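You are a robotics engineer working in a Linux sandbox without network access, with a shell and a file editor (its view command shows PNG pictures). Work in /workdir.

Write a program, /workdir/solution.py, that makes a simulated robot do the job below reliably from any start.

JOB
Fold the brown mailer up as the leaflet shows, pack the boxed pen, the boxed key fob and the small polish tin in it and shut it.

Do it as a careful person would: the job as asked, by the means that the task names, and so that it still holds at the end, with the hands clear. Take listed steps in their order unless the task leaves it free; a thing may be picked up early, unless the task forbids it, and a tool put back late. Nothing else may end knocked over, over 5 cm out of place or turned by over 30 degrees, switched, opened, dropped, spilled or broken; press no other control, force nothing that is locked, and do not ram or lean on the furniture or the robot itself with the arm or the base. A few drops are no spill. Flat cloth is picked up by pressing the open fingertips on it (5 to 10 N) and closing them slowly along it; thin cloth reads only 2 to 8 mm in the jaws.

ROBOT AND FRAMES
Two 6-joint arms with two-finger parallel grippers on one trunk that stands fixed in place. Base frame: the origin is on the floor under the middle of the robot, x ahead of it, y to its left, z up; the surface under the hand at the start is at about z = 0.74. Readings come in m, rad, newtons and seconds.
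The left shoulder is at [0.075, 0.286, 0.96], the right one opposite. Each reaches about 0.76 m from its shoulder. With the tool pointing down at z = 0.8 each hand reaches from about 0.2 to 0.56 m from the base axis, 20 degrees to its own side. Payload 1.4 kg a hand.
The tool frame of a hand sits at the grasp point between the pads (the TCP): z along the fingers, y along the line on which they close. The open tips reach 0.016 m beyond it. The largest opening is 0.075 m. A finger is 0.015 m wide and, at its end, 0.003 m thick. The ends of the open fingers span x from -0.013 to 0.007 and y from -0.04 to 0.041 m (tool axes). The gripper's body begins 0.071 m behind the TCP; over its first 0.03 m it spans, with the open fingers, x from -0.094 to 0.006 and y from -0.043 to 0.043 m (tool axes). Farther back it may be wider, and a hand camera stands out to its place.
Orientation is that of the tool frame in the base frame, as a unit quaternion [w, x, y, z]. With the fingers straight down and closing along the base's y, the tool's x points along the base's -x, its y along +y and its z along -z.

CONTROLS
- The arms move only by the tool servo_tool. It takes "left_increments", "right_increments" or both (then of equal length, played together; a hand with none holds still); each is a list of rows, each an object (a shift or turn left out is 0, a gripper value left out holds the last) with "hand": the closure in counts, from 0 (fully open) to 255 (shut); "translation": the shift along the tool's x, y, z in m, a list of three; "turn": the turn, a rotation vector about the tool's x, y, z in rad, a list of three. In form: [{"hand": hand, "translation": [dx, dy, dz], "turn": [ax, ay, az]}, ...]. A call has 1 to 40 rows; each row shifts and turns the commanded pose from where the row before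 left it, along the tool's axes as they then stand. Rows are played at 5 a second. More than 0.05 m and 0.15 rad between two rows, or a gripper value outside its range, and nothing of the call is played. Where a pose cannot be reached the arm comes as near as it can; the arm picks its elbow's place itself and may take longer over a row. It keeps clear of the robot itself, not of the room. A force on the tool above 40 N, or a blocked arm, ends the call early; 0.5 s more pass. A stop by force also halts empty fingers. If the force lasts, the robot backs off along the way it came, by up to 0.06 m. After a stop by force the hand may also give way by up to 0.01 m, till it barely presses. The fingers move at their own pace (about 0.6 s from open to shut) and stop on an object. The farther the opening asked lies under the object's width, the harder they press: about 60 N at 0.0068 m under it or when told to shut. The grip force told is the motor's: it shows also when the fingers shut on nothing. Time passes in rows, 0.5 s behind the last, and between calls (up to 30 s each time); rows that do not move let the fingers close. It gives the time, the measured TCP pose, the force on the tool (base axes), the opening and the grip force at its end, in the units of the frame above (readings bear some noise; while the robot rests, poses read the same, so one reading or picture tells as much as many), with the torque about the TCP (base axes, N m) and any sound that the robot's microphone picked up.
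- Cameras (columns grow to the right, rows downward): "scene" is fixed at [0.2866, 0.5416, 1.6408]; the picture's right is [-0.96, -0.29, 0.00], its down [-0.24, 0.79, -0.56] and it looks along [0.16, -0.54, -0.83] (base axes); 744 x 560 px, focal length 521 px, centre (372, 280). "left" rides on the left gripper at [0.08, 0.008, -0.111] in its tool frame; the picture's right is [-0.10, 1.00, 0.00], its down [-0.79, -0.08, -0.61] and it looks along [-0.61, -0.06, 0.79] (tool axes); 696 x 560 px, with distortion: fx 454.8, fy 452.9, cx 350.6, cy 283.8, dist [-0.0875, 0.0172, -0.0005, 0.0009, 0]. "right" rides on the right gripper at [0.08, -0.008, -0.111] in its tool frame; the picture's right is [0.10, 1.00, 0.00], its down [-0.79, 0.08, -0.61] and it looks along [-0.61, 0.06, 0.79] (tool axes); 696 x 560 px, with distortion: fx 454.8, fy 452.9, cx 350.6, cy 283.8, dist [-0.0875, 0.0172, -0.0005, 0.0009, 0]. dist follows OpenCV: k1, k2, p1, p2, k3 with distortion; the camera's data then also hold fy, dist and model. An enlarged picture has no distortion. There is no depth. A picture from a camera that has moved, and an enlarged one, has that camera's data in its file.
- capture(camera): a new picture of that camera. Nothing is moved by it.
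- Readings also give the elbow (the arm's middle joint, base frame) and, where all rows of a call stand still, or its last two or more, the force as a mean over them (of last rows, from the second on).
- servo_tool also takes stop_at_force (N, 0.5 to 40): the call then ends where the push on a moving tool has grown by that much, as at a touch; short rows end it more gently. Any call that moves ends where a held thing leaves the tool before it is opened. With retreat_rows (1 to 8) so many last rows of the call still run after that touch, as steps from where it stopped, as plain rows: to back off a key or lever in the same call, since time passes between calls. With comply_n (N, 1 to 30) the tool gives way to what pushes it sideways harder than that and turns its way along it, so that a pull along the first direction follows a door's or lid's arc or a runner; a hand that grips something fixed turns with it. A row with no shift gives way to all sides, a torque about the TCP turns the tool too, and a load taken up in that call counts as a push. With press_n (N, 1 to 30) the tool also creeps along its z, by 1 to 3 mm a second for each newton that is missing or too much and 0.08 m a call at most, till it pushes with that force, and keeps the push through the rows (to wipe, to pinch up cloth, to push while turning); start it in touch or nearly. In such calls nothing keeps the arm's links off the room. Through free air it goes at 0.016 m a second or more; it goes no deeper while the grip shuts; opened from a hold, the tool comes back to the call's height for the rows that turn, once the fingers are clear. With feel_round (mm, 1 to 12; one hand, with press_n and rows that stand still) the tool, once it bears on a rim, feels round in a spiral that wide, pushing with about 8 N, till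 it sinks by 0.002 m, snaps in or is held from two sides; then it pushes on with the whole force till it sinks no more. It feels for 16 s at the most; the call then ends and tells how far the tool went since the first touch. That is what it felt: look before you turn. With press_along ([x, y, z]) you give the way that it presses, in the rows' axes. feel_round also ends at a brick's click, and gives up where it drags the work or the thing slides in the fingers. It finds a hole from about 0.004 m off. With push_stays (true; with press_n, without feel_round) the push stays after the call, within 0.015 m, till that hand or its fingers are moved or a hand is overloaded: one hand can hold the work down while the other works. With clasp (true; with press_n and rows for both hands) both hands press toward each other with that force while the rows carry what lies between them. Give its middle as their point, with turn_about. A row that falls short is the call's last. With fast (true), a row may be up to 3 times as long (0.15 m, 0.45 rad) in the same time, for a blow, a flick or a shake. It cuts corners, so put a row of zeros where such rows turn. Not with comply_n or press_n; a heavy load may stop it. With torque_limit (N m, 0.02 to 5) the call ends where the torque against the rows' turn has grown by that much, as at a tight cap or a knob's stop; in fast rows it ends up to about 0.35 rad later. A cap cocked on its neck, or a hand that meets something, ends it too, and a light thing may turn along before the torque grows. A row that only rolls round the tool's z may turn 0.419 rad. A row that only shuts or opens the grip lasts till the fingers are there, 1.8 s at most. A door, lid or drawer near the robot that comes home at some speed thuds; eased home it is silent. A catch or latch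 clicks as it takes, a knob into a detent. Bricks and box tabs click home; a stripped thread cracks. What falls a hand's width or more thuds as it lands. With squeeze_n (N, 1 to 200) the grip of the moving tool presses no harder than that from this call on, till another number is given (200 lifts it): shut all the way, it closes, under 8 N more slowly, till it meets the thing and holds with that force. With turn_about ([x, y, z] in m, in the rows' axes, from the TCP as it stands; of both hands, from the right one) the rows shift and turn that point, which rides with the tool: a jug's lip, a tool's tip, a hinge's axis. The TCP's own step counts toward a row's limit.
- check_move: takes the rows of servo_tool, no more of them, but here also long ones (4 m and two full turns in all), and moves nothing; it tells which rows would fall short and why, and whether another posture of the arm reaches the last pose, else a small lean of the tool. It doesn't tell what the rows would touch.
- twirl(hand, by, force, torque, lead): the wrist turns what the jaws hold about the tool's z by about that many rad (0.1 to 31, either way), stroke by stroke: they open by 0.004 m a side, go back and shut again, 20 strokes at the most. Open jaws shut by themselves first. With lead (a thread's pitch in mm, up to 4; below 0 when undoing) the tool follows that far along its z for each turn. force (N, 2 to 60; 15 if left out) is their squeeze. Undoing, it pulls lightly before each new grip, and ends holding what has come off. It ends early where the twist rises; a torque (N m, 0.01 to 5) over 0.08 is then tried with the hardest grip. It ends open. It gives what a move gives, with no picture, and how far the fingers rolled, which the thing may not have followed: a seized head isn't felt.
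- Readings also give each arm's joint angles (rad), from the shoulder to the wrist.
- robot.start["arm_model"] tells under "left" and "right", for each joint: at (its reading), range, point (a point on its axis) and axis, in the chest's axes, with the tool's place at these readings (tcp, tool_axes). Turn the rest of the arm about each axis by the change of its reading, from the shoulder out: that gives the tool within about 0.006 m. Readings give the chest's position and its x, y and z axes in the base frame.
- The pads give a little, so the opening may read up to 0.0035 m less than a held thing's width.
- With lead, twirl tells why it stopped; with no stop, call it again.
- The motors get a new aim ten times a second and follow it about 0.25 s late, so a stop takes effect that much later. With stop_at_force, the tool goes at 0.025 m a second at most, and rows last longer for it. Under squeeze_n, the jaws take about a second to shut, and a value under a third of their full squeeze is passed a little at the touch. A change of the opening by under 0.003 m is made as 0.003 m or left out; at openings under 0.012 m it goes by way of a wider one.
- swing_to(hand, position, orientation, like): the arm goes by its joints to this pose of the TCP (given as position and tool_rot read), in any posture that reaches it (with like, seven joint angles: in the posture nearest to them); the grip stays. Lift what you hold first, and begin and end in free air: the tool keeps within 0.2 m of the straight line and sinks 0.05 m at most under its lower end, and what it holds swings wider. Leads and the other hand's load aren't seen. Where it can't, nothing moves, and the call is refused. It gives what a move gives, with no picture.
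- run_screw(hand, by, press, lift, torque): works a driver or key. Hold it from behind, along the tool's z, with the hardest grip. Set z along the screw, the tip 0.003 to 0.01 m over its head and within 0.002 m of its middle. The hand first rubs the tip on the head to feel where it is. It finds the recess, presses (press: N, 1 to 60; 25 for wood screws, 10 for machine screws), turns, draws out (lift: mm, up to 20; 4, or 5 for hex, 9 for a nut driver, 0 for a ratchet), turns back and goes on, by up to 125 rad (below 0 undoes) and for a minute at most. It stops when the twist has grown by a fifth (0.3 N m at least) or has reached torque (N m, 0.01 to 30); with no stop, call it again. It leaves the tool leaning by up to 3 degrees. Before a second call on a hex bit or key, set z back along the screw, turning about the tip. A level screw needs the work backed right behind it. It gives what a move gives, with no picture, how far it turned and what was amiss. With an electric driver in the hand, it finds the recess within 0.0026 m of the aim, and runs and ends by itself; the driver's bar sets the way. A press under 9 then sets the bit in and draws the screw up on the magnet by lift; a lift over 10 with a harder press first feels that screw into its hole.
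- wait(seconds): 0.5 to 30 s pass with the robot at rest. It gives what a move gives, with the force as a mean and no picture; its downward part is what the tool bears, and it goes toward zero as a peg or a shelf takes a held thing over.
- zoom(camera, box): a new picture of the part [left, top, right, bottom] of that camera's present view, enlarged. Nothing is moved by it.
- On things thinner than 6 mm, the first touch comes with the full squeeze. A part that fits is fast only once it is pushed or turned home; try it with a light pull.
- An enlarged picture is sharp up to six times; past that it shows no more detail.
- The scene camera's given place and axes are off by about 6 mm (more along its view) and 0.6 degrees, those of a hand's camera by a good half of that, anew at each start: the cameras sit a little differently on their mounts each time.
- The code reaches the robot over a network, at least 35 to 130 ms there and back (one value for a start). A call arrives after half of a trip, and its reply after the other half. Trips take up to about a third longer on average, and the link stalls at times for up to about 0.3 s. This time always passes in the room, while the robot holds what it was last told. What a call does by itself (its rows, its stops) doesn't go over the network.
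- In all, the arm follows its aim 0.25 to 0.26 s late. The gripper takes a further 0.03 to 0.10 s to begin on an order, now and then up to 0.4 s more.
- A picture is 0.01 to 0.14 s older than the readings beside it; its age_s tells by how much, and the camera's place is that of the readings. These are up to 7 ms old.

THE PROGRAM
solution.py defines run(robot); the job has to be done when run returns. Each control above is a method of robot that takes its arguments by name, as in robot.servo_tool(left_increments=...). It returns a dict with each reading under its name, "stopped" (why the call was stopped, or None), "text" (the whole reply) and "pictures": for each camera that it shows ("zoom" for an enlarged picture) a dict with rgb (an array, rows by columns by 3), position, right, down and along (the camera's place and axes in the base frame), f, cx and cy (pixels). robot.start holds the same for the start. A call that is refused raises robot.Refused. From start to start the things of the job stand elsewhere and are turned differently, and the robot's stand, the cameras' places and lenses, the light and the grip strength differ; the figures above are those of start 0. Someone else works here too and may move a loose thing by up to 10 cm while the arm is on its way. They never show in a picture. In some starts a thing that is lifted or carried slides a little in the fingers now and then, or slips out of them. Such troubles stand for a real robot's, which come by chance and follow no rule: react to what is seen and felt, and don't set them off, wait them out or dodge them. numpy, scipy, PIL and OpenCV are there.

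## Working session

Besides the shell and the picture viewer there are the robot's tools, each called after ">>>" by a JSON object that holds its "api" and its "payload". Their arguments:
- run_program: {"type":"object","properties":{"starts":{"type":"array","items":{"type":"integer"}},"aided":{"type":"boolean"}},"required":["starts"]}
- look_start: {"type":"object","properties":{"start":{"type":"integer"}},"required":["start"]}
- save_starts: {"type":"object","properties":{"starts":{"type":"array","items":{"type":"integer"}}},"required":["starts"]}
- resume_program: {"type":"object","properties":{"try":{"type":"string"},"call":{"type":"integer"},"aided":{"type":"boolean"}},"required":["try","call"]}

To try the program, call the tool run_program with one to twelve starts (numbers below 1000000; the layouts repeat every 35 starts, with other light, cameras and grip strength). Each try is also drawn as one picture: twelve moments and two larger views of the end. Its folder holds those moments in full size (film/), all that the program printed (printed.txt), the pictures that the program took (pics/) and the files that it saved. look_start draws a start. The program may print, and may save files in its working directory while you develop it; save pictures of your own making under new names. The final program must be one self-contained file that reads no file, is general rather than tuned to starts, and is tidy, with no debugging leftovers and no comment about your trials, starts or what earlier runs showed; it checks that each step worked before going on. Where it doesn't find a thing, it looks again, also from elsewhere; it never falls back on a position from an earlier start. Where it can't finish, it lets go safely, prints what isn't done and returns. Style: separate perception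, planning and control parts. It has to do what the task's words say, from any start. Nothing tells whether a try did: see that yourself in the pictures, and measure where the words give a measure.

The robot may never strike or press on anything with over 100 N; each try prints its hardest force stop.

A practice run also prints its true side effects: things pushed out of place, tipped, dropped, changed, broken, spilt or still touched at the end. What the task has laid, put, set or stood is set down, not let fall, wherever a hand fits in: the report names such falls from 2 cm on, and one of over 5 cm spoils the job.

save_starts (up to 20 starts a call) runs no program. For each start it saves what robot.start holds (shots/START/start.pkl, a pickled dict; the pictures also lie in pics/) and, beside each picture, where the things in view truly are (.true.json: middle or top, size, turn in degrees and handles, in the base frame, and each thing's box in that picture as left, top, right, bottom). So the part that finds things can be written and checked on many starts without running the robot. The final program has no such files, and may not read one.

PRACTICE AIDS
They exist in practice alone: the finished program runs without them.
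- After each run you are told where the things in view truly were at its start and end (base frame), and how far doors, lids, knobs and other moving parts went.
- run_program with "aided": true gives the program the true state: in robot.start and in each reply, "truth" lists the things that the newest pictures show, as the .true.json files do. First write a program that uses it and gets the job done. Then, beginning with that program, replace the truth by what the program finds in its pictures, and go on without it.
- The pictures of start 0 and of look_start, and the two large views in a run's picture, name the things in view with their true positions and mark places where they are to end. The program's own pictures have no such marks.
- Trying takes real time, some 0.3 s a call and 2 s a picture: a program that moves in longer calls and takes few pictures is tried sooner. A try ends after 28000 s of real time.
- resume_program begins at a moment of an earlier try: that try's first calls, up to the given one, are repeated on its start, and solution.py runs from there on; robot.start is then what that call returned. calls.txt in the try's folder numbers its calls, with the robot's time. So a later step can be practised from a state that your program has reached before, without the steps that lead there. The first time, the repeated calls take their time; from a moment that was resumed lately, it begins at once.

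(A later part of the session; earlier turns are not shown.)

```bash
cd /workdir; cat src/geo.py src/box.py
```

```text
from contextlib import suppress
from copy import copy
from functools import partial
from itertools import islice

import cv2
import numpy as np
from scipy.optimize import least_squares
from scipy.sparse.csgraph import dijkstra
from scipy.spatial import ConvexHull
from scipy.spatial.transform import Rotation


class Trouble(Exception):
    """A step that cannot be planned or did not work."""


# ======================================================================================================================
# Geometry
# ======================================================================================================================

X, Y, Z = np.eye(3)
DEG = np.pi / 180
TABLE = 0.74
HANDS = ('left', 'right')
SIGN = {'left': 1, 'right': -1}
OTHER = {'left': 'right', 'right': 'left'}


def unit(vector):
    vector = np.asarray(vector, float)
    return vector / np.linalg.norm(vector, axis=-1, keepdims=True)


def rot(axis, angle=1.0):
    """Rotation matrices of the rotation vectors axis * angle."""
    vector = np.asarray(axis, float) * np.asarray(angle, float)[..., None]
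    turns = np.linalg.norm(vector, axis=-1)[..., None, None] / np.pi
    skew = np.cross(np.eye(3), vector[..., None, :])
    return np.eye(3) + np.sinc(turns) * skew + 0.5 * np.sinc(turns / 2) ** 2 * (skew @ skew)


def rotvec(matrix):
    return Rotation.from_matrix(matrix).as_rotvec()


def pose(turn=np.eye(3), place=(0, 0, 0)):
    turn, place = np.asarray(turn, float), np.asarray(place, float)
    result = np.zeros(np.broadcast_shapes(turn.shape[:-2], place.shape[:-1]) + (4, 4))
    result[..., :3, :3], result[..., :3, 3], result[..., 3, 3] = turn, place, 1
    return result


def shift(place):
    return pose(place=place)


def turned(matrix, vector):
    return (matrix[..., :3, :3] @ np.asarray(vector, float)[..., None])[..., 0]


def inv(frame):
    back = np.swapaxes(frame[..., :3, :3], -1, -2)
    return pose(back, -turned(back, frame[..., :3, 3]))


def apply(frame, points):
    return np.asarray(points, float) @ frame[:3, :3].T + frame[:3, 3]


def about(point, axis, angle):
    """Motion that turns about the line through the point."""
    turn = rot(axis, angle)
    return pose(turn, point - turned(turn, point))


def twist(vector):
    return pose(rot(vector[3:6]), vector[:3])


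def untwist(frame):
    return np.r_[frame[:3, 3], rotvec(frame[:3, :3])]


def axes(z, x):
    """Orientation with the given z axis and its x axis as near as may be to the given one."""
    z = unit(z)
    y = unit(np.cross(z, x))
    return np.stack(np.broadcast_arrays(np.cross(y, z), y, z), -1)


def on_table(x, y, yaw):
    return pose(rot(Z, yaw), np.stack(np.broadcast_arrays(x, y, TABLE), -1))


def heading(frame):
    return np.arctan2(frame[..., 1, 0], frame[..., 0, 0])


def gap(first, second):
    """Distance and angle between two poses."""
    step = untwist(inv(first) @ second)
    return np.linalg.norm(step[:3]), np.linalg.norm(step[3:])


def line(start, ends, step=0.01, turn=0.08):
    """Poses in small steps from the start through the ends."""
    path = []
    for end in ends:
        distance, angle = gap(start, end)
        count = max(1, int(np.ceil(max(distance / step, angle / turn))))
        path += [start @ twist(untwist(inv(start) @ end) * (k + 1) / count) for k in range(count)]
        start = end
    return path


def grid(*ranges):
    """All combinations of the values, as one flat array for each range."""
    return [values.ravel() for values in np.meshgrid(*ranges, indexing='ij')]


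# ======================================================================================================================
# Model of an arm
# ======================================================================================================================

STRAIGHT = np.array([0, 0, np.pi / 2, 0, np.pi / 2, 0])
LOWEST = np.array([-2.583, -1.536, 0.035, -1.536, 0.035, -2.059])
HIGHEST = np.array([3.019, 2.059, 3.054, 1.536, 3.107, 2.059])
GAINS = np.array([80, 80, 80, 10, 10, 10])
FLEX = np.array([0, 0.06, 0.06, 0.55, 0.55, 0]) * DEG
OPEN = 0.075
TIP = 0.015
HEEL = np.array([0.006, 0, -0.067])


class Chain:
    """Kinematics of an arm; base and offset hold what calibration found out about it."""

    def __init__(self, hand):
        self.sign = side = SIGN[hand]
        places = [(0.06, 0.9191), (0.08, 0.96), (0.08, 1.224), (0.325, 1.284), (0.399, 1.284), (0.4343, 1.284)]
        self.points = np.array([(x, 0.3 * side, z) for x, z in places])
        self.axes = np.array([-side * Z, Y, Y, Y, side * Z, -side * X])
        self.home = pose(axes(X, -Z), [0.5653, 0.3 * side, 1.24])
        self.base, self.offset = np.eye(4), np.zeros(6)

    def links(self, joints):
        """How each link has moved from the straight posture."""
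        steps = about(self.points, self.axes, joints + self.offset - STRAIGHT)
        frames = [self.base]
        for k in range(6):
            frames.append(frames[-1] @ steps[..., k, :, :])
        return np.stack(frames[1:], -3)

    def tool(self, joints):
        return self.links(joints)[..., 5, :, :] @ self.home

    def joint_lines(self, joints):
        links = self.links(joints)
        return turned(links, self.points) + links[..., :3, 3], turned(links, self.axes)

    def jacobian(self, joints):
        points, directions = self.joint_lines(joints)
        return np.r_[np.cross(directions, self.tool(joints)[:3, 3] - points).T, directions.T]

    def effort(self, joints, force, contact=Z * TIP):
        """Torque on each joint while the hand's point of contact pushes with the force."""
        points, directions = self.joint_lines(joints)
        tip = (self.tool(joints) @ shift(contact))[..., None, :3, 3]
        return np.cross(directions, tip - points) @ force

    def solve(self, tool):
        """Joint angles for tool poses, and by how many rad they are within the arm's range."""
        tool = inv(self.base) @ tool
        wrist = tool[..., :3, 3] - 0.044 * tool[..., :3, 0] - 0.1663 * tool[..., :3, 2] - self.points[0]
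        azimuth = np.arctan2(wrist[..., 1], wrist[..., 0])
        local = rot(Z, -azimuth) @ tool[..., :3, :3] @ self.home[:3, :3].T
        yaw = np.arcsin(np.clip(local[..., 1, 0], -1, 1))
        pitch = (np.arctan2(-local[..., 2, 0], local[..., 0, 0]) + 1.5) % (2 * np.pi) - 1.5
        rest = rot(Z, -yaw) @ rot(Y, -pitch) @ local
        roll = np.arctan2(rest[..., 2, 1], rest[..., 1, 1])
        out = np.hypot(wrist[..., 0], wrist[..., 1]) - 0.02 - 0.074 * np.cos(pitch)
        up = wrist[..., 2] - 0.0409 + 0.074 * np.sin(pitch)
        upper, fore, span = 0.264, np.hypot(0.245, 0.06), np.hypot(out, up)
        bend = np.arccos(np.clip((span ** 2 - upper ** 2 - fore ** 2) / (2 * upper * fore), -1, 1))
        shoulder = np.arctan2(out, up) - np.arctan2(fore * np.sin(bend), upper + fore * np.cos(bend))
        elbow = bend + np.arctan2(0.06, 0.245)
        joints = np.stack([-self.sign * azimuth, shoulder, elbow, pitch - shoulder - elbow + np.pi / 2,
                           np.pi / 2 + self.sign * yaw, -self.sign * roll], -1) - self.offset
        margin = np.minimum(np.minimum(joints - LOWEST, HIGHEST - joints).min(-1), (bend - 0.25) / 2)
        return joints, margin - 10 * np.maximum(span - upper - fore, 0)


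def finger_spheres():
    """Spheres that fill a finger, as x, y from the pad, z and radius in the tool's axes."""
    spheres = []
    for z, back, radius in ((0.0135, -0.0065, 0.0015), (0.007, -0.012, 0.002), (-0.001, -0.019, 0.003),
                            (-0.011, -0.028, 0.004), (-0.023, -0.038, 0.006), (-0.036, -0.05, 0.009),
                            (-0.051, -0.085, 0.012)):
        count = int((0.0065 - back - 2 * radius) / (0.008 + radius)) + 2
        spheres += [(x, radius, z, radius) for x in np.linspace(back + radius, 0.0065 - radius, count)]
    return np.array(spheres)


FINGER = finger_spheres()
PALM = np.array([(x, y, -0.079, 0.019) for x in np.linspace(-0.078, -0.01, 4) for y in (-0.028, 0, 0.028)]
                + [(-0.044, 0, z, 0.034) for z in (-0.11, -0.135, -0.165)]
                + [(x, 0, -0.111, 0.009) for x in (0, 0.02, 0.04, 0.06)] + [(0.083, 0, -0.114, 0.022)])
LIMBS = np.array([(1, 0.08, z, 0.045) for z in (1.1, 1.16, 1.224)]
                 + [(2, x, 1.284, 0.042) for x in np.linspace(0.11, 0.325, 6)]
                 + [(3, 0.36, 1.32, 0.035), (3, 0.399, 1.33, 0.038)])
RADII = np.r_[FINGER[:, 3], FINGER[:, 3], PALM[:, 3], LIMBS[:, 3]]
DEPTHS = np.r_[FINGER[:, 2], FINGER[:, 2], PALM[:, 2], -np.ones(len(LIMBS))]
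BULK = 0.006 + np.r_[np.zeros(2 * len(FINGER) + len(PALM) - 1), 0.03, np.full(len(LIMBS), 0.016)]


def hand_spheres(tool, width):
    finger = FINGER[:, :3] + Y * width / 2
    local = np.r_[finger, finger * [1, -1, 1], PALM[:, :3]]
    return local @ np.swapaxes(tool[..., :3, :3], -1, -2) + tool[..., None, :3, 3]


def arm_spheres(chain, joints, width):
    """Centres of the spheres that fill an arm; RADII holds their sizes."""
    links = chain.links(joints)
    carriers = links[..., LIMBS[:, 0].astype(int), :, :]
    limbs = turned(carriers, np.c_[LIMBS[:, 1], np.full(len(LIMBS), 0.3 * chain.sign), LIMBS[:, 2]])
    return np.concatenate([hand_spheres(links[..., 5, :, :] @ chain.home, width), limbs + carriers[..., :3, 3]], -2)
from geo import *
# ======================================================================================================================
# Model of the mailer. Its frame lies under the middle of the floor panel: x towards the lid, y to the left.
# ======================================================================================================================

CARD = 0.003
HALF_DEPTH, HALF_WIDTH, HEIGHT = 0.0614, 0.1034, 0.0716


class Panel:
    """A panel as it lies in the flat blank, with the crease that joins it to its parent."""

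    def __init__(self, parent, hinge, axis, outline):
        self.parent, self.hinge, self.axis = parent, np.r_[hinge, CARD / 2], axis
        outline = np.array(outline, float)
        following = np.roll(outline, -1, 0)
        area = np.sum(outline[:, 0] * following[:, 1] - outline[:, 1] * following[:, 0])
        self.outline = outline if area > 0 else outline[::-1]
        self.sides = ConvexHull(outline).equations
        self.outward = np.cross(Z, axis)


def make_panels():
    def mirrored(half):
        return half + [(x, -y) for x, y in half[::-1]]

    notch = [(-0.1315 + 0.011 * np.sin(a), 0.011 * np.cos(a)) for a in (1.05, 0.52, 0)]
    corner = [(0.293 + 0.023 * np.sin(a), 0.0644 + 0.023 * np.cos(a)) for a in np.linspace(0, np.pi / 2, 5)]
    ear = [(0.0647, 0.0998), (0.0647, 0.153), (0.0683, 0.1568), (0.114, 0.1568), (0.1273, 0.1323), (0.13, 0.0998)]
    wing = [(0.135, 0.0924), (0.136, 0.1005), (0.14, 0.11), (0.147, 0.1205), (0.156, 0.1312), (0.183, 0.1535),
            (0.2223, 0.1535), (0.2443, 0.0924)]
    outer = [(-0.0625, 0.1034), (-0.0625, 0.1742), (0.0625, 0.1742), (0.0625, 0.1034)]
    top = [(-0.0585, 0.1742), (-0.0585, 0.181), (0.0585, 0.181), (0.0585, 0.1742)]
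    inner = [(-0.0585, 0.181), (-0.0553, 0.249), (0.0553, 0.249), (0.0585, 0.181)]
    panels = {
        'floor': Panel(None, (0, 0), Y, mirrored([(-0.0614, 0.1034), (0.0614, 0.1034)])),
        'front wall': Panel('floor', (-0.0614, 0), Y,
                            mirrored(notch + [(-0.1315, 0.0998), (-0.0614, 0.0998)]) + [(-0.1205, 0)]),
        'back wall': Panel('floor', (0.0614, 0), -Y, mirrored([(0.0614, 0.0998), (0.1327, 0.0998)])),
        'lid': Panel('back wall', (0.1327, 0), -Y, mirrored([(0.1327, 0.0924), (0.2513, 0.0924)])),
        'tuck flap': Panel('lid', (0.2513, 0), -Y, mirrored([(0.2513, 0.0874)] + corner))}
    for side in HANDS:
        for name, parent, outline in (('front ear', 'front wall', np.array(ear) * [-1, 1]),
                                      ('back ear', 'back wall', ear), ('lid wing', 'lid', wing),
                                      ('outer wall', 'floor', outer), ('wall top', f'{side} outer wall', top),
                                      ('inner wall', f'{side} wall top', inner)):
            outline = np.array(outline) * [1, SIGN[side]]
            panels[f'{side} {name}'] = Panel(parent, (0, outline[0, 1]), SIGN[side] * X, outline)
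    return panels


PANELS = make_panels()
FLAT = {name: 0.0 for name in PANELS}


def panel_frames(folds):
    """How each panel has moved from the flat blank, for fold angles in degrees."""
    frames = {None: np.eye(4)}
    for name, panel in PANELS.items():
        frames[name] = frames[panel.parent] @ about(panel.hinge, panel.axis, folds[name] * DEG)
    del frames[None]
    return frames


def carried(name):
    """The panel and all that hang on it."""
    return [name] + [each for child, panel in PANELS.items() if panel.parent == name for each in carried(child)]


ITEMS = {'pen': (0.034, 0.14), 'fob': (0.036, 0.07), 'tin': (0.048, 0.048)}
ITEM_HEIGHT, BOARD = 0.016, (0.13, 0.25, 0.018)


def outline_of_item(name, count=24):
    """Points round the bottom of an item; its length lies along y."""
    angles = np.arange(count) * 2 * np.pi / count
    points = np.c_[np.cos(angles), np.sin(angles), np.zeros(count)]
    if name != 'tin':
        points /= np.abs(points).max(1, keepdims=True)
    return points * np.r_[ITEMS[name], 0] / 2
```

```bash
cd /workdir; cat src/plan.py
```

```text
from box import *
# ======================================================================================================================
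# Planning: what is in the way, and ways round it
# ======================================================================================================================

STAND_FRONT, STAND_TOP = 0.176, 0.87
GOOD_ENOUGH = 0.25


class Slab:
    """A convex outline in the xy plane of a frame, from z = 0 up to a height."""

    def __init__(self, frame, sides, height):
        self.frame, self.sides, self.height = frame, sides, height

    @classmethod
    def block(cls, frame, length, width, height):
        sides = np.array([(1, 0, -length / 2), (-1, 0, -length / 2), (0, 1, -width / 2), (0, -1, -width / 2)])
        return cls(frame, sides, height)

    def distance(self, points):
        back = inv(self.frame)
        planes = np.r_[self.sides[:, :2] @ back[:2] + np.outer(self.sides[:, 2], [0, 0, 0, 1]), back[2:3]]
        values = planes[:, :3].astype(points.dtype) @ points.reshape(-1, 3).T + planes[:, 3:].astype(points.dtype)
        beside, above = values[:-1].max(0), np.abs(values[-1] - self.height / 2) - self.height / 2
        outside = np.hypot(np.maximum(beside, 0), np.maximum(above, 0))
        return (outside + np.minimum(np.maximum(beside, above), 0)).reshape(points.shape[:-1])


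def slab_of(name, frame):
    """An item, or the board that they lie on."""
    if name == 'board':
        return Slab.block(frame, *BOARD)
    return Slab(frame, ConvexHull(outline_of_item(name, 16 if name == 'tin' else 8)[:, :2]).equations, ITEM_HEIGHT)


STAND = Slab.block(shift([STAND_FRONT - 0.3, 0, 0]), 0.6, 2, STAND_TOP)
TRUNK = [STAND, Slab.block(np.eye(4), 0.24, 2, 2)] + [Slab.block(shift([0, y, 0]), 0.33, 0.2, 1.06) for y in (-0.3, 0.3)]


class World:
    """What is known about the room: the arms' kinematics, the mailer, and the other things on the table."""

    def __init__(self):
        self.chains = {hand: Chain(hand) for hand in HANDS}
        self.place, self.folds, self.things = None, dict(FLAT), {}
        self.table_edge, self.attempt = STAND_FRONT, 0

    def whim(self, count):
        """Small random likings, so that what has failed is not tried again in just the same way."""
        return np.random.default_rng(self.attempt).uniform(-0.06, 0.06, count) * min(self.attempt, 2)

    def but(self, place=None, folds=(), things=()):
        """The same world with the mailer elsewhere or folded otherwise, or with more things."""
        other = copy(self)
        other.place = self.place if place is None else place
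        other.folds, other.things = {**self.folds, **dict(folds)}, {**self.things, **dict(things)}
        return other

    def moved(self, place):
        """The same world with the mailer and its contents elsewhere."""
        motion = place @ inv(self.place)
        return self.but(place, things={name: slab_of(name, motion @ self.things[name].frame) for name in self.packed()})

    def without(self, name):
        other = self.but()
        other.things.pop(name, None)
        return other

    def emptied(self):
        other = self.but()
        other.place, other.things = None, {}
        return other

    def packed(self):
        """The items that lie in the mailer."""
        middles = {name: apply(inv(self.place), slab.frame[:3, 3]) for name, slab in self.things.items() if name in ITEMS}
        return [name for name, middle in middles.items() if np.all(np.abs(middle) < [HALF_DEPTH, HALF_WIDTH, 0.04])]

    def frames(self):
        return {name: self.place @ frame for name, frame in panel_frames(self.folds).items()}

    def crease(self, name):
        """A point on a panel's crease and the axis about which it folds, in the base frame."""
        frame = self.frames()[name]
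        return apply(frame, PANELS[name].hinge), turned(frame, PANELS[name].axis)

    def slabs(self):
        frames = {} if self.place is None else self.frames()
        return {**self.things, **{name: Slab(frame, PANELS[name].sides, CARD) for name, frame in frames.items()}}

    def clearance(self, spheres, touch=(), reach=0.02):
        """Least distance of arms from the room; the fingers may touch the named things as far up as reach."""
        spheres = spheres.astype(np.float32)
        spared = np.where(DEPTHS > TIP - reach, 1, 0).astype(np.float32)
        nearest = spheres[..., 2] - TABLE + (spared if 'table' in touch else 0)
        nearest = np.minimum(nearest, np.min([slab.distance(spheres) for slab in TRUNK], 0) + (DEPTHS < -0.5))
        for name, slab in self.slabs().items():
            nearest = np.minimum(nearest, slab.distance(spheres) + (spared if name in touch else 0))
        return (nearest - RADII).min(-1)


def rocked(world, angle):
    """The world with the blank tipped back on its back crease."""
    point, axis = world.crease('back wall')
    return world.but(about(point, axis, -angle * DEG) @ world.place)


def rocking_of(world):
    return np.arcsin(-world.place[2, 0]) / DEG


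def levelled(world):
    return rocked(world, -rocking_of(world))


def edge_height(world, carrier, spot):
    return apply(panel_frames(world.folds)[carrier], np.r_[spot, 0])[2]


def tipped(world):
    """The blank as it rests while its back wall is bent only a little: tipped back on to its lid."""
    angle = np.arcsin(edge_height(world, 'tuck flap', (0.316, 0)) / (0.316 - HALF_DEPTH)) / DEG
    return rocked(levelled(world), np.clip(angle, 0, world.folds['back wall']))


def front_gap(world):
    """How far the front wall's edge is above the table when the blank is tipped."""
    return apply(tipped(world).frames()['front wall'], [-0.1315, 0, 0])[2] - TABLE


def displacement(first, second):
    """How far the side walls' ends move between two places of the mailer."""
    return max(gap(first @ shift(Y * y), second @ shift(Y * y))[0] for y in (-0.15, 0.15))


def apart(spheres, others):
    """Least distance of arms from the postures of the other arm, less an allowance for their bulk."""
    bulky = (RADII > 0.005) | (DEPTHS > 0.013)
    ours, theirs = spheres[..., bulky, :].astype(np.float32), others[..., bulky, :].reshape(-1, 3).astype(np.float32)
    squares = (ours ** 2).sum(-1)[..., None] + (theirs ** 2).sum(-1) - 2 * ours @ theirs.T
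    sizes = (RADII + BULK)[bulky].astype(np.float32)
    return ((np.sqrt(np.maximum(squares, 0)) - np.resize(sizes, len(theirs))).min(-1) - sizes).min(-1)


def merit(clearance, margin=np.inf):
    return np.minimum(np.tanh(clearance / 0.014), np.tanh(margin / 0.2))


class Station:
    """One moment of a move, for all its candidates: tool poses, opening, the world then, and what may be touched."""

    def __init__(self, tools, width, world, *contact):
        self.tools, self.width, self.world, self.contact = tools, width, world, contact

    def spheres(self, hand, which):
        chain = self.world.chains[hand]
        return arm_spheres(chain, chain.solve(self.tools[which])[0], self.width)


def rate(hand, stations, others=None):
    """Merit of each candidate, from 1 for roomy down to 0 and less for impossible."""
    merits = np.ones(len(stations[0].tools))
    for station in stations:
        merits = np.minimum(merits, merit(np.inf, station.world.chains[hand].solve(station.tools)[1]))
    for station in stations if len(merits) else ():
        alive, dead = np.split(np.argsort(-merits), [max(np.sum(merits > 0.1), 200)])
        spheres = station.spheres(hand, alive)
        room = station.world.clearance(spheres, *station.contact)
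        room = room if others is None else np.minimum(room, apart(spheres, others))
        merits[alive], merits[dead] = np.minimum(merits[alive], merit(room)), -1
    return merits


def orientations(steepest=75, step=15, rolls=12):
    """Tool orientations spread over all that lean no farther than so many degrees from straight down."""
    directions = [-Z]
    for lean in np.arange(step, steepest + 1, step) * DEG:
        count = int(round(360 * np.sin(lean) / step))
        directions += [rot(Z, 2 * np.pi * k / count) @ rot(Y, lean) @ -Z for k in range(count)]
    return (axes(directions, unit([-1, 0.01, 0.3]))[:, None] @ rot(Z, np.arange(rolls) * 2 * np.pi / rolls)).reshape(-1, 3, 3)


def route(world, hand, start, goal, width, others, cargo=()):
    """Joint angles in small steps along a free way between two postures; cargo holds points of a carried item."""
    chain, rng = world.chains[hand], np.random.default_rng(0)

    def room(joints):
        spheres = arm_spheres(chain, joints, width)
        least = np.minimum(world.clearance(spheres), apart(spheres, others))
        if len(cargo):
            points = (chain.tool(joints)[:, None] @ shift(cargo))[..., :3, 3]
            least = np.min([least] + [slab.distance(points).min(1) for slab in world.slabs().values()], 0)
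        return least

    def steps(first, last):
        count = max(np.abs(last - first).max() / 0.05, gap(chain.tool(first), chain.tool(last))[0] / 0.012)
        return np.linspace(first, last, int(count) + 2)[1:]

    ends = np.array([start, goal])
    end_room, end_spheres = room(ends) - 0.002, arm_spheres(chain, ends, width)

    def is_free(first, last):
        joints = steps(first, last)
        travel = np.linalg.norm(arm_spheres(chain, joints, width)[:, None] - end_spheres, axis=-1).max(-1)
        return np.all(room(joints) > np.minimum((end_room + 0.12 * travel).min(-1), 0.025))

    tools = chain.tool(ends)
    backed = np.concatenate([shift(Z * up) @ tools @ shift(-Z * back) @ pose(rot(Y, lean))
                             for up in (0, 0.05, 0.12, 0.2) for back in (0, 0.04, 0.09) for lean in (0, 0.4, -0.4)])
    backed, margins = chain.solve(backed)
    mixed = start + (goal - start) * rng.uniform(0, 1, (400, 1)) + rng.normal(0, 0.35, (400, 6)) - [0, 0.25, 0, 0, 0, 0]
    nodes = np.r_[backed[margins > 0.05], np.clip(mixed, LOWEST + 0.15, HIGHEST - 0.15)]
    nodes = np.r_[ends, nodes[(room(nodes) > 0.025) & (chain.solve(chain.tool(nodes))[1] > 0.05)][:220]]
    costs = np.linalg.norm((nodes[:, None] - nodes) * [1.5, 1.5, 1.2, 0.7, 0.7, 0.4], axis=-1) + 0.15
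    checked = set()
    for _ in range(700):
        lengths, previous = dijkstra(costs, indices=0, return_predecessors=True)
        if np.isinf(lengths[1]):
            break
        way = [1]
        while way[0] != 0:
            way.insert(0, previous[way[0]])
        legs = list(zip(way, way[1:]))
        blocked = next((leg for leg in legs if leg not in checked and not is_free(*nodes[list(leg)])), None)
        if blocked is None:
            return [steps(nodes[first], nodes[last]) for first, last in legs]
        checked.update(legs[:legs.index(blocked)])
        costs[blocked] = costs[blocked[::-1]] = 0
        costs[blocked[0]] *= 1 + 0.03 * (blocked[0] > 1)
        costs[:, blocked[1]] *= 1 + 0.03 * (blocked[1] > 1)
    raise Trouble(f'no free way for the {hand} arm')


def outline_of(world):
    """Corners of all panels in the base frame."""
    return np.concatenate([apply(frame, np.c_[PANELS[name].outline, np.zeros(len(PANELS[name].outline))])
                           for name, frame in world.frames().items()])


def backdrop(world):
    """The leaflet leans on its stand behind the blank: a sloping wall from the blank's far end on."""
    foot = [outline_of(world)[:, 0].max() + 0.025, 0, TABLE]
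    return Slab.block(pose(rot(Y, -55 * DEG), foot) @ shift([0.15, 0, -0.1]), 0.3, 2, 0.1)


def rim_of(folds, spacing=0.02):
    """Points all along the panels' edges, in the mailer's frame."""
    points = []
    for name, frame in panel_frames(folds).items():
        outline = np.c_[PANELS[name].outline, np.zeros(len(PANELS[name].outline))]
        for first, last in zip(outline, np.roll(outline, -1, 0)):
            count = int(np.linalg.norm(last - first) / spacing) + 1
            points.append(apply(frame, np.linspace(first, last, count, endpoint=False)))
    return np.concatenate(points)


def room_for(world, places):
    """How far the mailer would stay from the other things, the stand and the table's edge at each of the places."""
    points = rim_of(world.folds) @ np.swapaxes(places[:, :3, :3], 1, 2) + places[:, None, :3, 3]
    points[..., 2] = np.maximum(points[..., 2], TABLE + 0.009)
    slabs = [STAND] + [slab for name, slab in world.things.items() if name not in world.packed()]
    corners = places[:, 0, 3] - HALF_DEPTH * places[:, 0, 0] - HALF_WIDTH * np.abs(places[:, 0, 1])
    return np.min([slab.distance(points.astype(np.float32)).min(1) for slab in slabs] + [corners + 0.02 - world.table_edge], 0)


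def places_between(first, last, count):
    ends = [(*place[:2, 3], heading(place)) for place in (first, last)]
    return on_table(*np.linspace(*ends, count).T)


def places_near(world, favourite):
    """Places to which the mailer can slide, those near the favourite x, y and yaw first, and well spread."""
    scale, here = np.array([0.025, 0.06, 12]), [*world.place[:2, 3], heading(world.place) / DEG]
    spots = np.column_stack(grid(np.arange(0.32, 0.51, 0.0125), np.arange(0.1, 0.35, 0.015), np.arange(-35, 61, 5)))
    costs = np.linalg.norm((spots - favourite) / scale, axis=1) + 0.15 * np.linalg.norm((spots - here) / scale, axis=1)
    spots = spots[np.argsort(costs)]
    spots = spots[room_for(world, on_table(*(spots * [1, 1, DEG]).T)) > 0.018]
    least = min(room_for(world, world.place[None])[0], 0.012) - 0.002
    while len(spots):
        place = on_table(*spots[0] * [1, 1, DEG])
        reached = room_for(world, places_between(world.place, place, 9)).min() > least
        if reached:
            yield place
        spots = spots[np.linalg.norm((spots - spots[0]) / scale, axis=1) > (0.8 if reached else 0.5)]


def hidden(points, eye, spheres, radii=RADII):
    """For each posture, whether each of the points lies behind one of its spheres."""
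    rays, centres = points - eye, spheres - eye
    along = centres @ np.swapaxes(unit(rays), -1, -2)
    across = (centres ** 2).sum(-1)[..., None] - along ** 2
    before = (along > 0) & (along < np.linalg.norm(rays, axis=-1)[..., None, :])
    return ((across < radii[:, None] ** 2) & before).any(-2)
```

```bash
cd /workdir; sed -n 1,440p src/moves.py
```

```text
from plan import *
# ======================================================================================================================
# Planning: moves on the mailer. Each holds many candidates side by side until one is picked.
# ======================================================================================================================

KEPT_SHARE, ELASTIC, UPRIGHT = 0.6, 12, 80
STIFFNESS = 1.0
HOLDING = 15
LOCKING = 10, 16, 22, 28
GAP_TO_HOOK = 0.008
NO_PLAN = -np.inf,


def tip_against(turn, point, direction, half_thickness=0.0025):
    """Pose of the shut gripper whose tip, coming along the direction, just touches the plane through the point."""
    corners = np.array([(x, y * half_thickness, 0) for x in (0.0055, -0.005) for y in (1, -1)])
    lead = (turned(np.swapaxes(turn, -1, -2), direction) @ corners.T).max(-1, keepdims=True)
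    return pose(turn, point - direction * lead) @ shift(-Z * TIP)


def aimed_for(chain, tools, force, contact=Z * TIP):
    """Where the soft arm has to be sent so that it pushes with the force."""
    joints = chain.solve(tools)[0]
    return chain.tool(joints + chain.effort(joints, force, contact) * (1 / GAINS + FLEX))


def crease_torque(name):
    """Torque at which a crease gives way."""
    outline = PANELS[name].outline
    on_crease = np.abs((outline - PANELS[name].hinge[:2]) @ PANELS[name].outward[:2]) < 1e-4
    return STIFFNESS * np.ptp(outline[on_crease] @ PANELS[name].axis[:2])


class Move:
    """Candidates for a move of one hand; the attributes named in varied hold a row for each."""
    varied, refinements = (), ()
    liking, aside = 0, np.zeros(3)

    def pick(self, which):
        move = copy(self)
        for name in self.varied:
            setattr(move, name, getattr(self, name)[which])
        return move

    def stations(self):
        raise NotImplementedError

    def swept(self):
        """Spheres of the picked candidate's arm all along the move."""
        return np.array([station.spheres(self.hand, ...) for station in self.stations()])


class Press(Move):
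    """The shut fingertips press on a level panel while the world goes through the given states."""
    varied = ('turn', 'spot', 'liking')
    width = 0

    def __init__(self, hand, worlds, spots, likings=0):
        turns = orientations(62.5, 12.5)
        which, where = grid(range(len(turns)), range(len(spots)))
        self.hand, self.worlds = hand, worlds
        self.turn, self.spot = turns[which], np.c_[spots, np.full(len(spots), CARD)][where]
        self.liking = -0.15 * self.turn[:, 2, 2] + np.broadcast_to(likings, len(spots))[where]

    def at(self, place, height=0.0):
        return tip_against(self.turn, apply(place, self.spot) + Z * height, -Z)

    def clear(self, place):
        return self.at(place, 0.009) @ shift(-Z * 0.04)

    def strain(self, move):
        """How near the mailer is to spinning or tipping under this hold during the other hand's move."""
        place, worst = self.worlds[0].place, 0
        for point, force in move.loads():
            point, force = apply(inv(place), point), turned(inv(place), force)
            moment = np.cross(point - self.spot, force)
            bearing = self.spot[..., :2] + moment[..., 1::-1] * [1, -1] / (HOLDING - force[2])
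            beyond = np.abs(bearing) - np.stack(np.broadcast_arrays(0.045, np.maximum(np.abs(self.spot[..., 1]), 0.08)), -1)
            worst = np.maximum(worst, np.abs(moment[..., 2]) + 10 * np.maximum(beyond, 0).max(-1))
        return worst

    def stations(self):
        touch = [name for name, frame in self.worlds[0].frames().items() if frame[2, 2] > 0.995] + ['table']
        aimed = aimed_for(self.worlds[0].chains[self.hand], self.at(self.worlds[-1].place), -Z * HOLDING)
        return ([Station(aimed, 0, self.worlds[0].emptied(), ['table'], 0.5)]
                + [Station(self.at(world.place), 0, world, touch) for world in self.worlds[::-1]]
                + [Station(self.clear(world.place), 0, world) for world in (self.worlds[0], self.worlds[-1])])


class Clamp(Move):
    """The fingers take the finished side wall on their side while the world goes through the given states."""
    varied = ('turn', 'spot', 'liking')
    width, squeeze = 0.036, 25

    def __init__(self, hand, worlds):
        pitch, x, z = grid(np.arange(0, 76, 7.5), np.arange(-0.04, 0.001, 0.01), (0.048, 0.056))
        self.hand, self.worlds = hand, worlds
        self.touch = carried(f'{hand} outer wall') + [f'{hand} front ear', f'{hand} back ear']
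        self.turn = rot(Y, -pitch * DEG) @ axes(-Z, -X)
        self.spot = np.c_[x, np.full(len(x), 0.1 * SIGN[hand]), z]
        self.liking = -10 * (z - 0.048)

    def at(self, place, height=0.0):
        return place @ pose(self.turn, self.spot + Z * height) @ shift(-Z * TIP)

    def clear(self, place):
        return self.at(place, 0.02) @ shift(-Z * 0.045)

    def strain(self, move):
        return 0

    def stations(self):
        ends = (shift(self.aside), self.worlds[0]), (np.eye(4), self.worlds[-1])
        return ([Station(self.at(world.place), 0.012, world, self.touch, 0.08) for world in self.worlds[::-1]]
                + [Station(off @ self.at(world.place), self.width, world, self.touch, 0.08) for off, world in ends]
                + [Station(off @ self.clear(world.place), self.width, world) for off, world in ends])


class FrontClamp(Clamp):
    """The fingers come down astride the leaning front wall and set it upright."""
    width, squeeze = 0.05, 45

    def __init__(self, hand, worlds):
        lean, facing, y = grid(np.arange(-60, 61, 7.5), (1, -1), (0.035, 0.05, 0.065))
        self.hand, self.worlds, self.touch = hand, worlds, ['front wall']
        self.aside = -0.055 / np.tan(worlds[0].folds['front wall'] * DEG) * worlds[0].place[:3, 0]
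        self.turn = rot(X, lean * DEG) @ rot(Y, -2 * DEG) @ axes(-Z, facing[:, None] * Y)
        self.spot = np.c_[np.full(len(y), -0.063), y * SIGN[hand], np.full(len(y), 0.046)]
        self.liking = -0.003 * np.abs(lean) - 3 * np.abs(y - 0.05)


class Sweep(Move):
    """A fingertip turns a panel about its crease by way of a spot on that panel or on one that it carries."""
    on_table, stiffer, softest = False, 1.0, 0.5

    def __init__(self, hand, world, name, carrier, end):
        self.hand, self.world, self.name, self.carrier = hand, world, name, carrier
        self.start, self.end = world.folds[name], end
        self.way, self.axis = np.sign(end - self.start), world.crease(name)[1]
        self.between = [each for each in carried(name)[1:] if carrier in carried(each)]
        self.stop = 90 if 'outer wall' in name else np.inf

    def bent(self, angle):
        """The share of its full torque with which the crease resists."""
        return np.clip((angle - self.start) / (ELASTIC + 0.6 * self.start), -1, 1)

    def loaded(self, angle):
        """The world with the panel pushed to this angle. Past its stop, the creases farther out take the rest."""
        folds = {self.name: min(angle, self.stop)}
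        for name in self.between:
            fold = self.world.folds[name] + self.bent(angle) * (5 + 4 * np.cos(min(angle, 90) * DEG))
            folds[name] = fold + (90 - fold) * max(angle - self.stop, 0) / 180
        return self.world.but(folds=folds)

    def relaxed(self, angle, share=1):
        """The world as the creases spring back from that push."""
        folds = self.loaded(angle).folds
        for name in [self.name] + self.between:
            rest = max(self.world.folds[name], KEPT_SHARE * (folds[name] - ELASTIC))
            if name in ('front wall', 'back wall') and self.start > 50:
                rest = max(rest, min(folds[name], UPRIGHT))
            folds[name] += share * (rest - folds[name])
        return self.world.but(folds=folds)

    def turn_in(self, world):
        swing = sum(world.folds[name] - self.world.folds[name] for name in [self.name] + self.between
                    if PANELS[name].axis @ PANELS[self.name].axis > 0.9)
        return rot(self.follow, swing * DEG) @ self.turn

    def angles(self):
        return np.linspace(self.start, self.end, int(abs(self.end - self.start) / 22) + 2)

    def worlds(self):
        return [self.loaded(angle) for angle in self.angles()] + [self.relaxed(self.end)]

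    def loads(self):
        return [(apply(self.loaded(a).frames()[self.carrier], self.spot), self.push(a)) for a in self.angles()]

    def lever(self, angle):
        """From the crease that is being bent to the spot."""
        world = self.loaded(angle)
        point, axis = world.crease(self.name if angle <= self.stop else self.between[0])
        arm = apply(world.frames()[self.carrier], self.spot) - point
        return arm - axis * (arm @ axis)[..., None]

    def ahead(self, angle):
        return unit(np.cross(self.axis, self.lever(angle)))

    def resistance(self, angle):
        return self.bent(angle) * crease_torque(self.name) / np.linalg.norm(self.lever(angle))

    def push(self, angle):
        """Force that it takes to keep the panel at this angle."""
        return self.ahead(angle) * self.resistance(angle) * self.stiffer

    def exits(self):
        return self.world, self.relaxed(self.end)

    def station(self, world):
        return Station(self.at(world), self.width, world, self.touch, self.reach)

    def stations(self):
        return ([self.station(self.loaded(angle)) for angle in self.angles()]
                + [Station(self.clear(world), self.width, world) for world in self.exits()])


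class Hook(Sweep):
    """The pad of an open finger takes a panel by its edge: by friction while it lies flat, else from behind."""
    varied = ('turn', 'follow', 'side', 'spot', 'liking')
    preload = 4

    def __init__(self, hand, world, name, carrier, end, spots, outward, width=OPEN):
        super().__init__(hand, world, name, carrier, end)
        self.outward, self.width = unit(np.r_[outward, 0]), width
        frame = world.frames()[carrier]
        raised = apply(frame, np.r_[spots[0], 0])[2] - TABLE
        self.on_table = raised < GAP_TO_HOOK
        self.depth = np.clip(raised - (0.001 if self.on_table else 0.0035), 0, 0.013)
        self.touch, self.reach = carried(name) + ['table'], 0.018 + self.depth
        along = turned(frame, np.cross(Z, self.outward))
        level = unit(np.cross(along, Z))
        tilt, lean, skew, follow, facing, where = grid(*self.choices(raised), (1, -1), range(len(spots)))
        square = axes(-Z, facing[:, None] * along)
        self.turn = rot(Z, skew * DEG) @ rot(along, tilt * DEG) @ rot(level, lean * DEG) @ square
        self.side, self.follow = np.sign(square[:, :, 1] @ level), np.outer(follow, self.axis)
        self.spot = np.c_[spots, np.zeros(len(spots))][where]
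        self.liking = -0.003 * np.abs(lean) - 0.008 * np.abs(skew) - 0.002 * np.abs(tilt - 12)
        if self.on_table:
            rise, lead = self.turn[:, 2, 0], self.turn[:, :, 0] @ turned(frame, self.outward)
            self.liking += 0.4 * follow - np.abs(rise) * np.where(np.sign(rise) * lead > 0.07, 1.5, 8)
        self.liking += world.whim(len(tilt))

    def choices(self, raised):
        """Tilts under the edge, leans along it, skews, and shares of the panel's turn that the hand may follow."""
        if raised < GAP_TO_HOOK:
            return (10, 14), np.arange(-15, 16, 5), (-10, -5, 0, 5, 10), (0.6, 0.9)
        if self.start < 22:
            return (10, 20, 30), np.arange(-30, 31, 10), (-5, 0, 5), (0.15, 0.3, 0.5)
        return np.arange(-15, 61, 15), np.arange(-60, 61, 15), (-20, 0, 20), (0, 0.25, 0.5)

    def at(self, world, off=0.0):
        frame, turn = world.frames()[self.carrier], self.turn_in(world)
        normal, along = frame[:3, 2], turned(frame, np.cross(Z, self.outward))
        finger = turn[..., 2] - along * (turn[..., 2] @ along)[..., None]
        finger = unit(finger - normal * np.maximum(finger @ normal, 0)[..., None])
        side = np.asarray(self.side)[..., None]
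        point = apply(frame, self.spot) + finger * self.depth + np.maximum(turn[..., 1] * side, [-1, -1, 0]) * off
        lowest = TABLE + 0.005 * np.abs(turn[..., 2, 0])
        grounded = self.on_table and world.folds[self.name] == self.start
        point[..., 2] = lowest if grounded else np.maximum(point[..., 2], lowest)
        return pose(turn, point) @ shift(-Z * TIP - Y * side * self.width / 2)

    def clear(self, world):
        return self.at(world, 0.016) @ shift(-Z * (0.02 + self.depth))

    def inward(self, angle):
        return -turned(self.loaded(angle).frames()[self.carrier], self.outward)

    def push(self, angle):
        """Force on the panel: what turns it, and a push towards the crease that keeps the pad on the edge."""
        world = self.loaded(angle)
        slant = -self.turn_in(world)[:, 2] @ world.frames()[self.carrier][:3, 2]
        needed = 1 if self.on_table else np.clip(1.5 * slant - 0.8, 0, 1)
        return super().push(angle) + self.inward(angle) * self.preload * needed


class Push(Sweep):
    """The shut fingertips push on a panel's face."""
    varied = ('turn', 'follow', 'spot', 'liking')
    refinements = 0.15, 0.1, 0.06
    width, reach, softest = 0, 0.04, 0.2

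    def __init__(self, hand, world, name, carrier, end, spots):
        super().__init__(hand, world, name, carrier, end)
        turns, self.touch = orientations(90, 18, 10), [carrier]
        which, follow, where = grid(range(len(turns)), (0, 0.3, 0.6, 0.9), range(len(spots)))
        self.follow, self.liking = np.outer(follow, self.axis), world.whim(len(which)) - 0.1 * follow - 0.1 * where
        self.turn = rot(self.follow, (self.start - end) / 2 * DEG) @ turns[which]
        self.spot = np.c_[spots, np.full(len(spots), CARD * (self.way < 0))][where]

    def scattered(self, spread, copies=16):
        """The candidates, each along with others like it."""
        move = self.pick(np.repeat(np.arange(len(self.turn)), copies))
        first, last = np.random.default_rng(0).normal(0, spread, (2, len(move.turn), 3))
        first[::copies] = last[::copies] = 0
        move.turn = rot(first) @ move.turn
        move.follow = move.follow + (last - first) / max(abs(self.end - self.start) * DEG, 1)
        return move

    def at(self, world, off=0.0):
        frame = world.frames()[self.carrier]
        direction = self.way * frame[:3, 2]
        return tip_against(self.turn_in(world), apply(frame, self.spot) - direction * off, direction)

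    def clear(self, world):
        return self.at(world, 0.016) @ shift(-Z * 0.03)

    def station(self, world):
        """The finger's flank may meet the panel's edge, but must not reach far through its plane."""
        frame = world.frames()[self.carrier] @ shift(Z * (0.012 if self.way > 0 else -0.029))
        return super().station(world.but(things={'beyond': Slab(frame, PANELS[self.carrier].sides, 0.02)}))


class Ear(Push):
    """Pushes an ear in. Late in the push its wall gives way outwards."""

    def __init__(self, hand, world, name, end):
        self.wall = PANELS[name].parent
        spots = np.array([(0.09, 0.139), (0.096, 0.139)]) * [1 if 'back' in name else -1, SIGN[hand]]
        super().__init__(hand, world, name, name, end, spots)

    def loaded(self, angle):
        upright = self.world.folds[self.wall]
        return self.world.but(folds={self.name: angle, self.wall: np.interp(angle, (100, self.end), (upright, min(upright, 68)))})


class Recline(Push):
    """Bends the lid back, out of the way of the side walls."""

    def __init__(self, hand, world, end):
        super().__init__(hand, world, 'lid', 'lid', end, [(0.22, y * SIGN[hand]) for y in (0, 0.04, 0.08)])

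    def relaxed(self, angle, share=1):
        return self.loaded(angle * (1 - 0.8 * share))

    def resistance(self, angle):
        return -0.6


class Prop(Hook):
    """A finger goes under the front wall of the tipped blank, and bears it when the floor is pressed down."""
    preload = 1

    def __init__(self, hand, world, end):
        start = np.arcsin(np.clip(front_gap(world) - 0.006, 0.012, 0.032) / HEIGHT) / DEG
        spots = [(-0.1315, y * SIGN[hand]) for y in (0.04, 0.075)]
        super().__init__(hand, world.but(folds={'front wall': start}), 'front wall', 'front wall', end, spots, (-1, 0))
        self.depth, self.reach, self.lifted = 0.018, 0.036, tipped(world)
        self.liking = self.liking + 0.8 * (self.turn[:, :, 2] @ world.place[:3, 0] - 0.55)

    def choices(self, raised):
        return np.arange(25, 51, 5), np.arange(-30, 31, 10), (-10, 0, 10), (0, 0.25, 0.5)

    def bent(self, angle):
        return 1

    def stations(self):
        return super().stations() + [Station(tools, self.width, self.lifted, self.touch, self.reach)
                                     for tools in (self.at(self.world), self.clear(self.world))]


class Roll(Sweep):
    """One of the open fingers rolls an inner wall over and down, until the two stand on either side of the wall.

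    The hand leans so far that its heel can then press on the wall's top."""
    varied = ('turn', 'spot', 'liking')
    width, follow, reach = OPEN, np.zeros(3), 0.075

    def __init__(self, hand, world):
        super().__init__(hand, world, f'{hand} outer wall', f'{hand} inner wall', 228)
        self.touch = carried(self.name) + [f'{hand} front ear', f'{hand} back ear']
        self.thrust = 0.2 * world.place[:3, 0] - Z
        pitch, skew, x = grid((42, 45, 48), (-6, 0, 6), (0.015, 0.025))
        self.turn = world.place[:3, :3] @ rot(Z, skew * DEG) @ rot(Y, -pitch * DEG) @ axes(-Z, -X)
        self.spot = np.c_[x, np.full(len(x), 0.228 * SIGN[hand]), 0 * x]
        self.liking = -0.01 * np.abs(pitch - 45) - 0.03 * np.abs(skew) + 5 * x

    def at(self, world, off=0.0):
        frame = world.frames()[self.carrier]
        direction = frame[:3, 2]
        corner = tip_against(self.turn, apply(frame, self.spot) - direction * off, direction, 0.0015)
        return corner @ shift(Y * SIGN[self.hand] * (OPEN / 2 + 0.0015))

    def astride(self, height=0.006):
        """Where the fingers close on the double wall, with the heel so far above it."""
        heel = self.spot * X + [-0.06, 0.1 * SIGN[self.hand], HEIGHT + CARD + height]
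        return pose(self.turn, apply(self.world.place, heel)) @ shift(-HEEL)

    def clear(self, world):
        return shift(turned(world.frames()[self.carrier], Y * SIGN[self.hand] * 0.035)) @ self.at(world, 0.018)

    def exits(self):
        return self.world,

    def finished(self):
        """The double wall draws both ears in, and their walls with them."""
        return self.loaded(270).but(folds=dict.fromkeys(['front wall', 'back wall'] + self.touch[3:], 88))

    def worlds(self):
        return [self.loaded(angle) for angle in self.angles()]

    def stations(self):
        done = self.finished()
        aimed = aimed_for(self.world.chains[self.hand], self.astride(0), self.thrust * LOCKING[-1], HEEL)
        return super().stations() + [Station(self.astride(), OPEN, done, self.touch, 0.11),
                                     Station(aimed, 0, done.emptied(), ['table'], 0.5),
                                     Station(shift(Z * 0.075) @ self.astride(), 0.05, done)]


class Wing(Sweep):
    """One of the open fingers turns a lid wing in until the jaws can squeeze it flat on the lid."""
    varied = ('turn', 'side', 'spot', 'liking')
    width, follow, reach = OPEN, np.zeros(3), 0.06

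    def __init__(self, hand, world):
        name = f'{hand} lid wing'
        super().__init__(hand, world, name, name, 128)
        self.touch = [name]
        pitch, skew, self.side = grid(np.arange(0, 56, 5), (-8, 0, 8), (1, -1))
        inward = axes(-Y * SIGN[hand], np.outer(self.side, -X * SIGN[hand]))
        self.turn = world.frames()['lid'][:3, :3] @ rot(X, skew * DEG) @ rot(Z, -pitch * SIGN[hand] * DEG) @ inward
        self.side = np.sign(self.turn[:, :, 1] @ world.frames()['lid'][:3, 2])
        self.spot = np.tile([0.192, 0.139 * SIGN[hand], 0], (len(pitch), 1))
        self.liking = -0.004 * pitch - 0.02 * np.abs(skew)

    def loaded(self, angle):
        sway = 13 * self.bent(angle) * np.cos(angle * DEG) * np.interp(angle, (self.end, 160), (1, 0))
        return self.world.but(folds={self.name: angle, 'lid': self.world.folds['lid'] + sway})

    def relaxed(self, angle, share=1):
        world = self.loaded(angle + share * (95 - angle))
        return world.but(folds={'lid': world.folds['lid'] * (1 - share) + self.world.folds['lid'] * share})

    def at(self, world, off=0.0, width=OPEN):
        frame = world.frames()[self.carrier]
        corner = tip_against(self.turn, apply(frame, self.spot) - frame[:3, 2] * off, frame[:3, 2], 0.0015)
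        return corner @ shift(-Y * np.asarray(self.side)[..., None] * (width / 2 + 0.0015))

    def clear(self, world):
        return self.at(world, 0.016) @ shift(-Z * 0.035)

    def squeezing(self):
        """Poses and openings with which the jaws close on wing and lid."""
        widths = np.linspace(OPEN, 0.012, 8)
        angles = np.linspace(self.end, 172, 8)
        return [self.at(self.loaded(angle), 0, width) for angle, width in zip(angles, widths)], widths

    def stations(self):
        flat = Station(self.squeezing()[0][-1], 0.012, self.loaded(172), [self.name, 'lid'], 0.09)
        return super().stations() + [flat]
```

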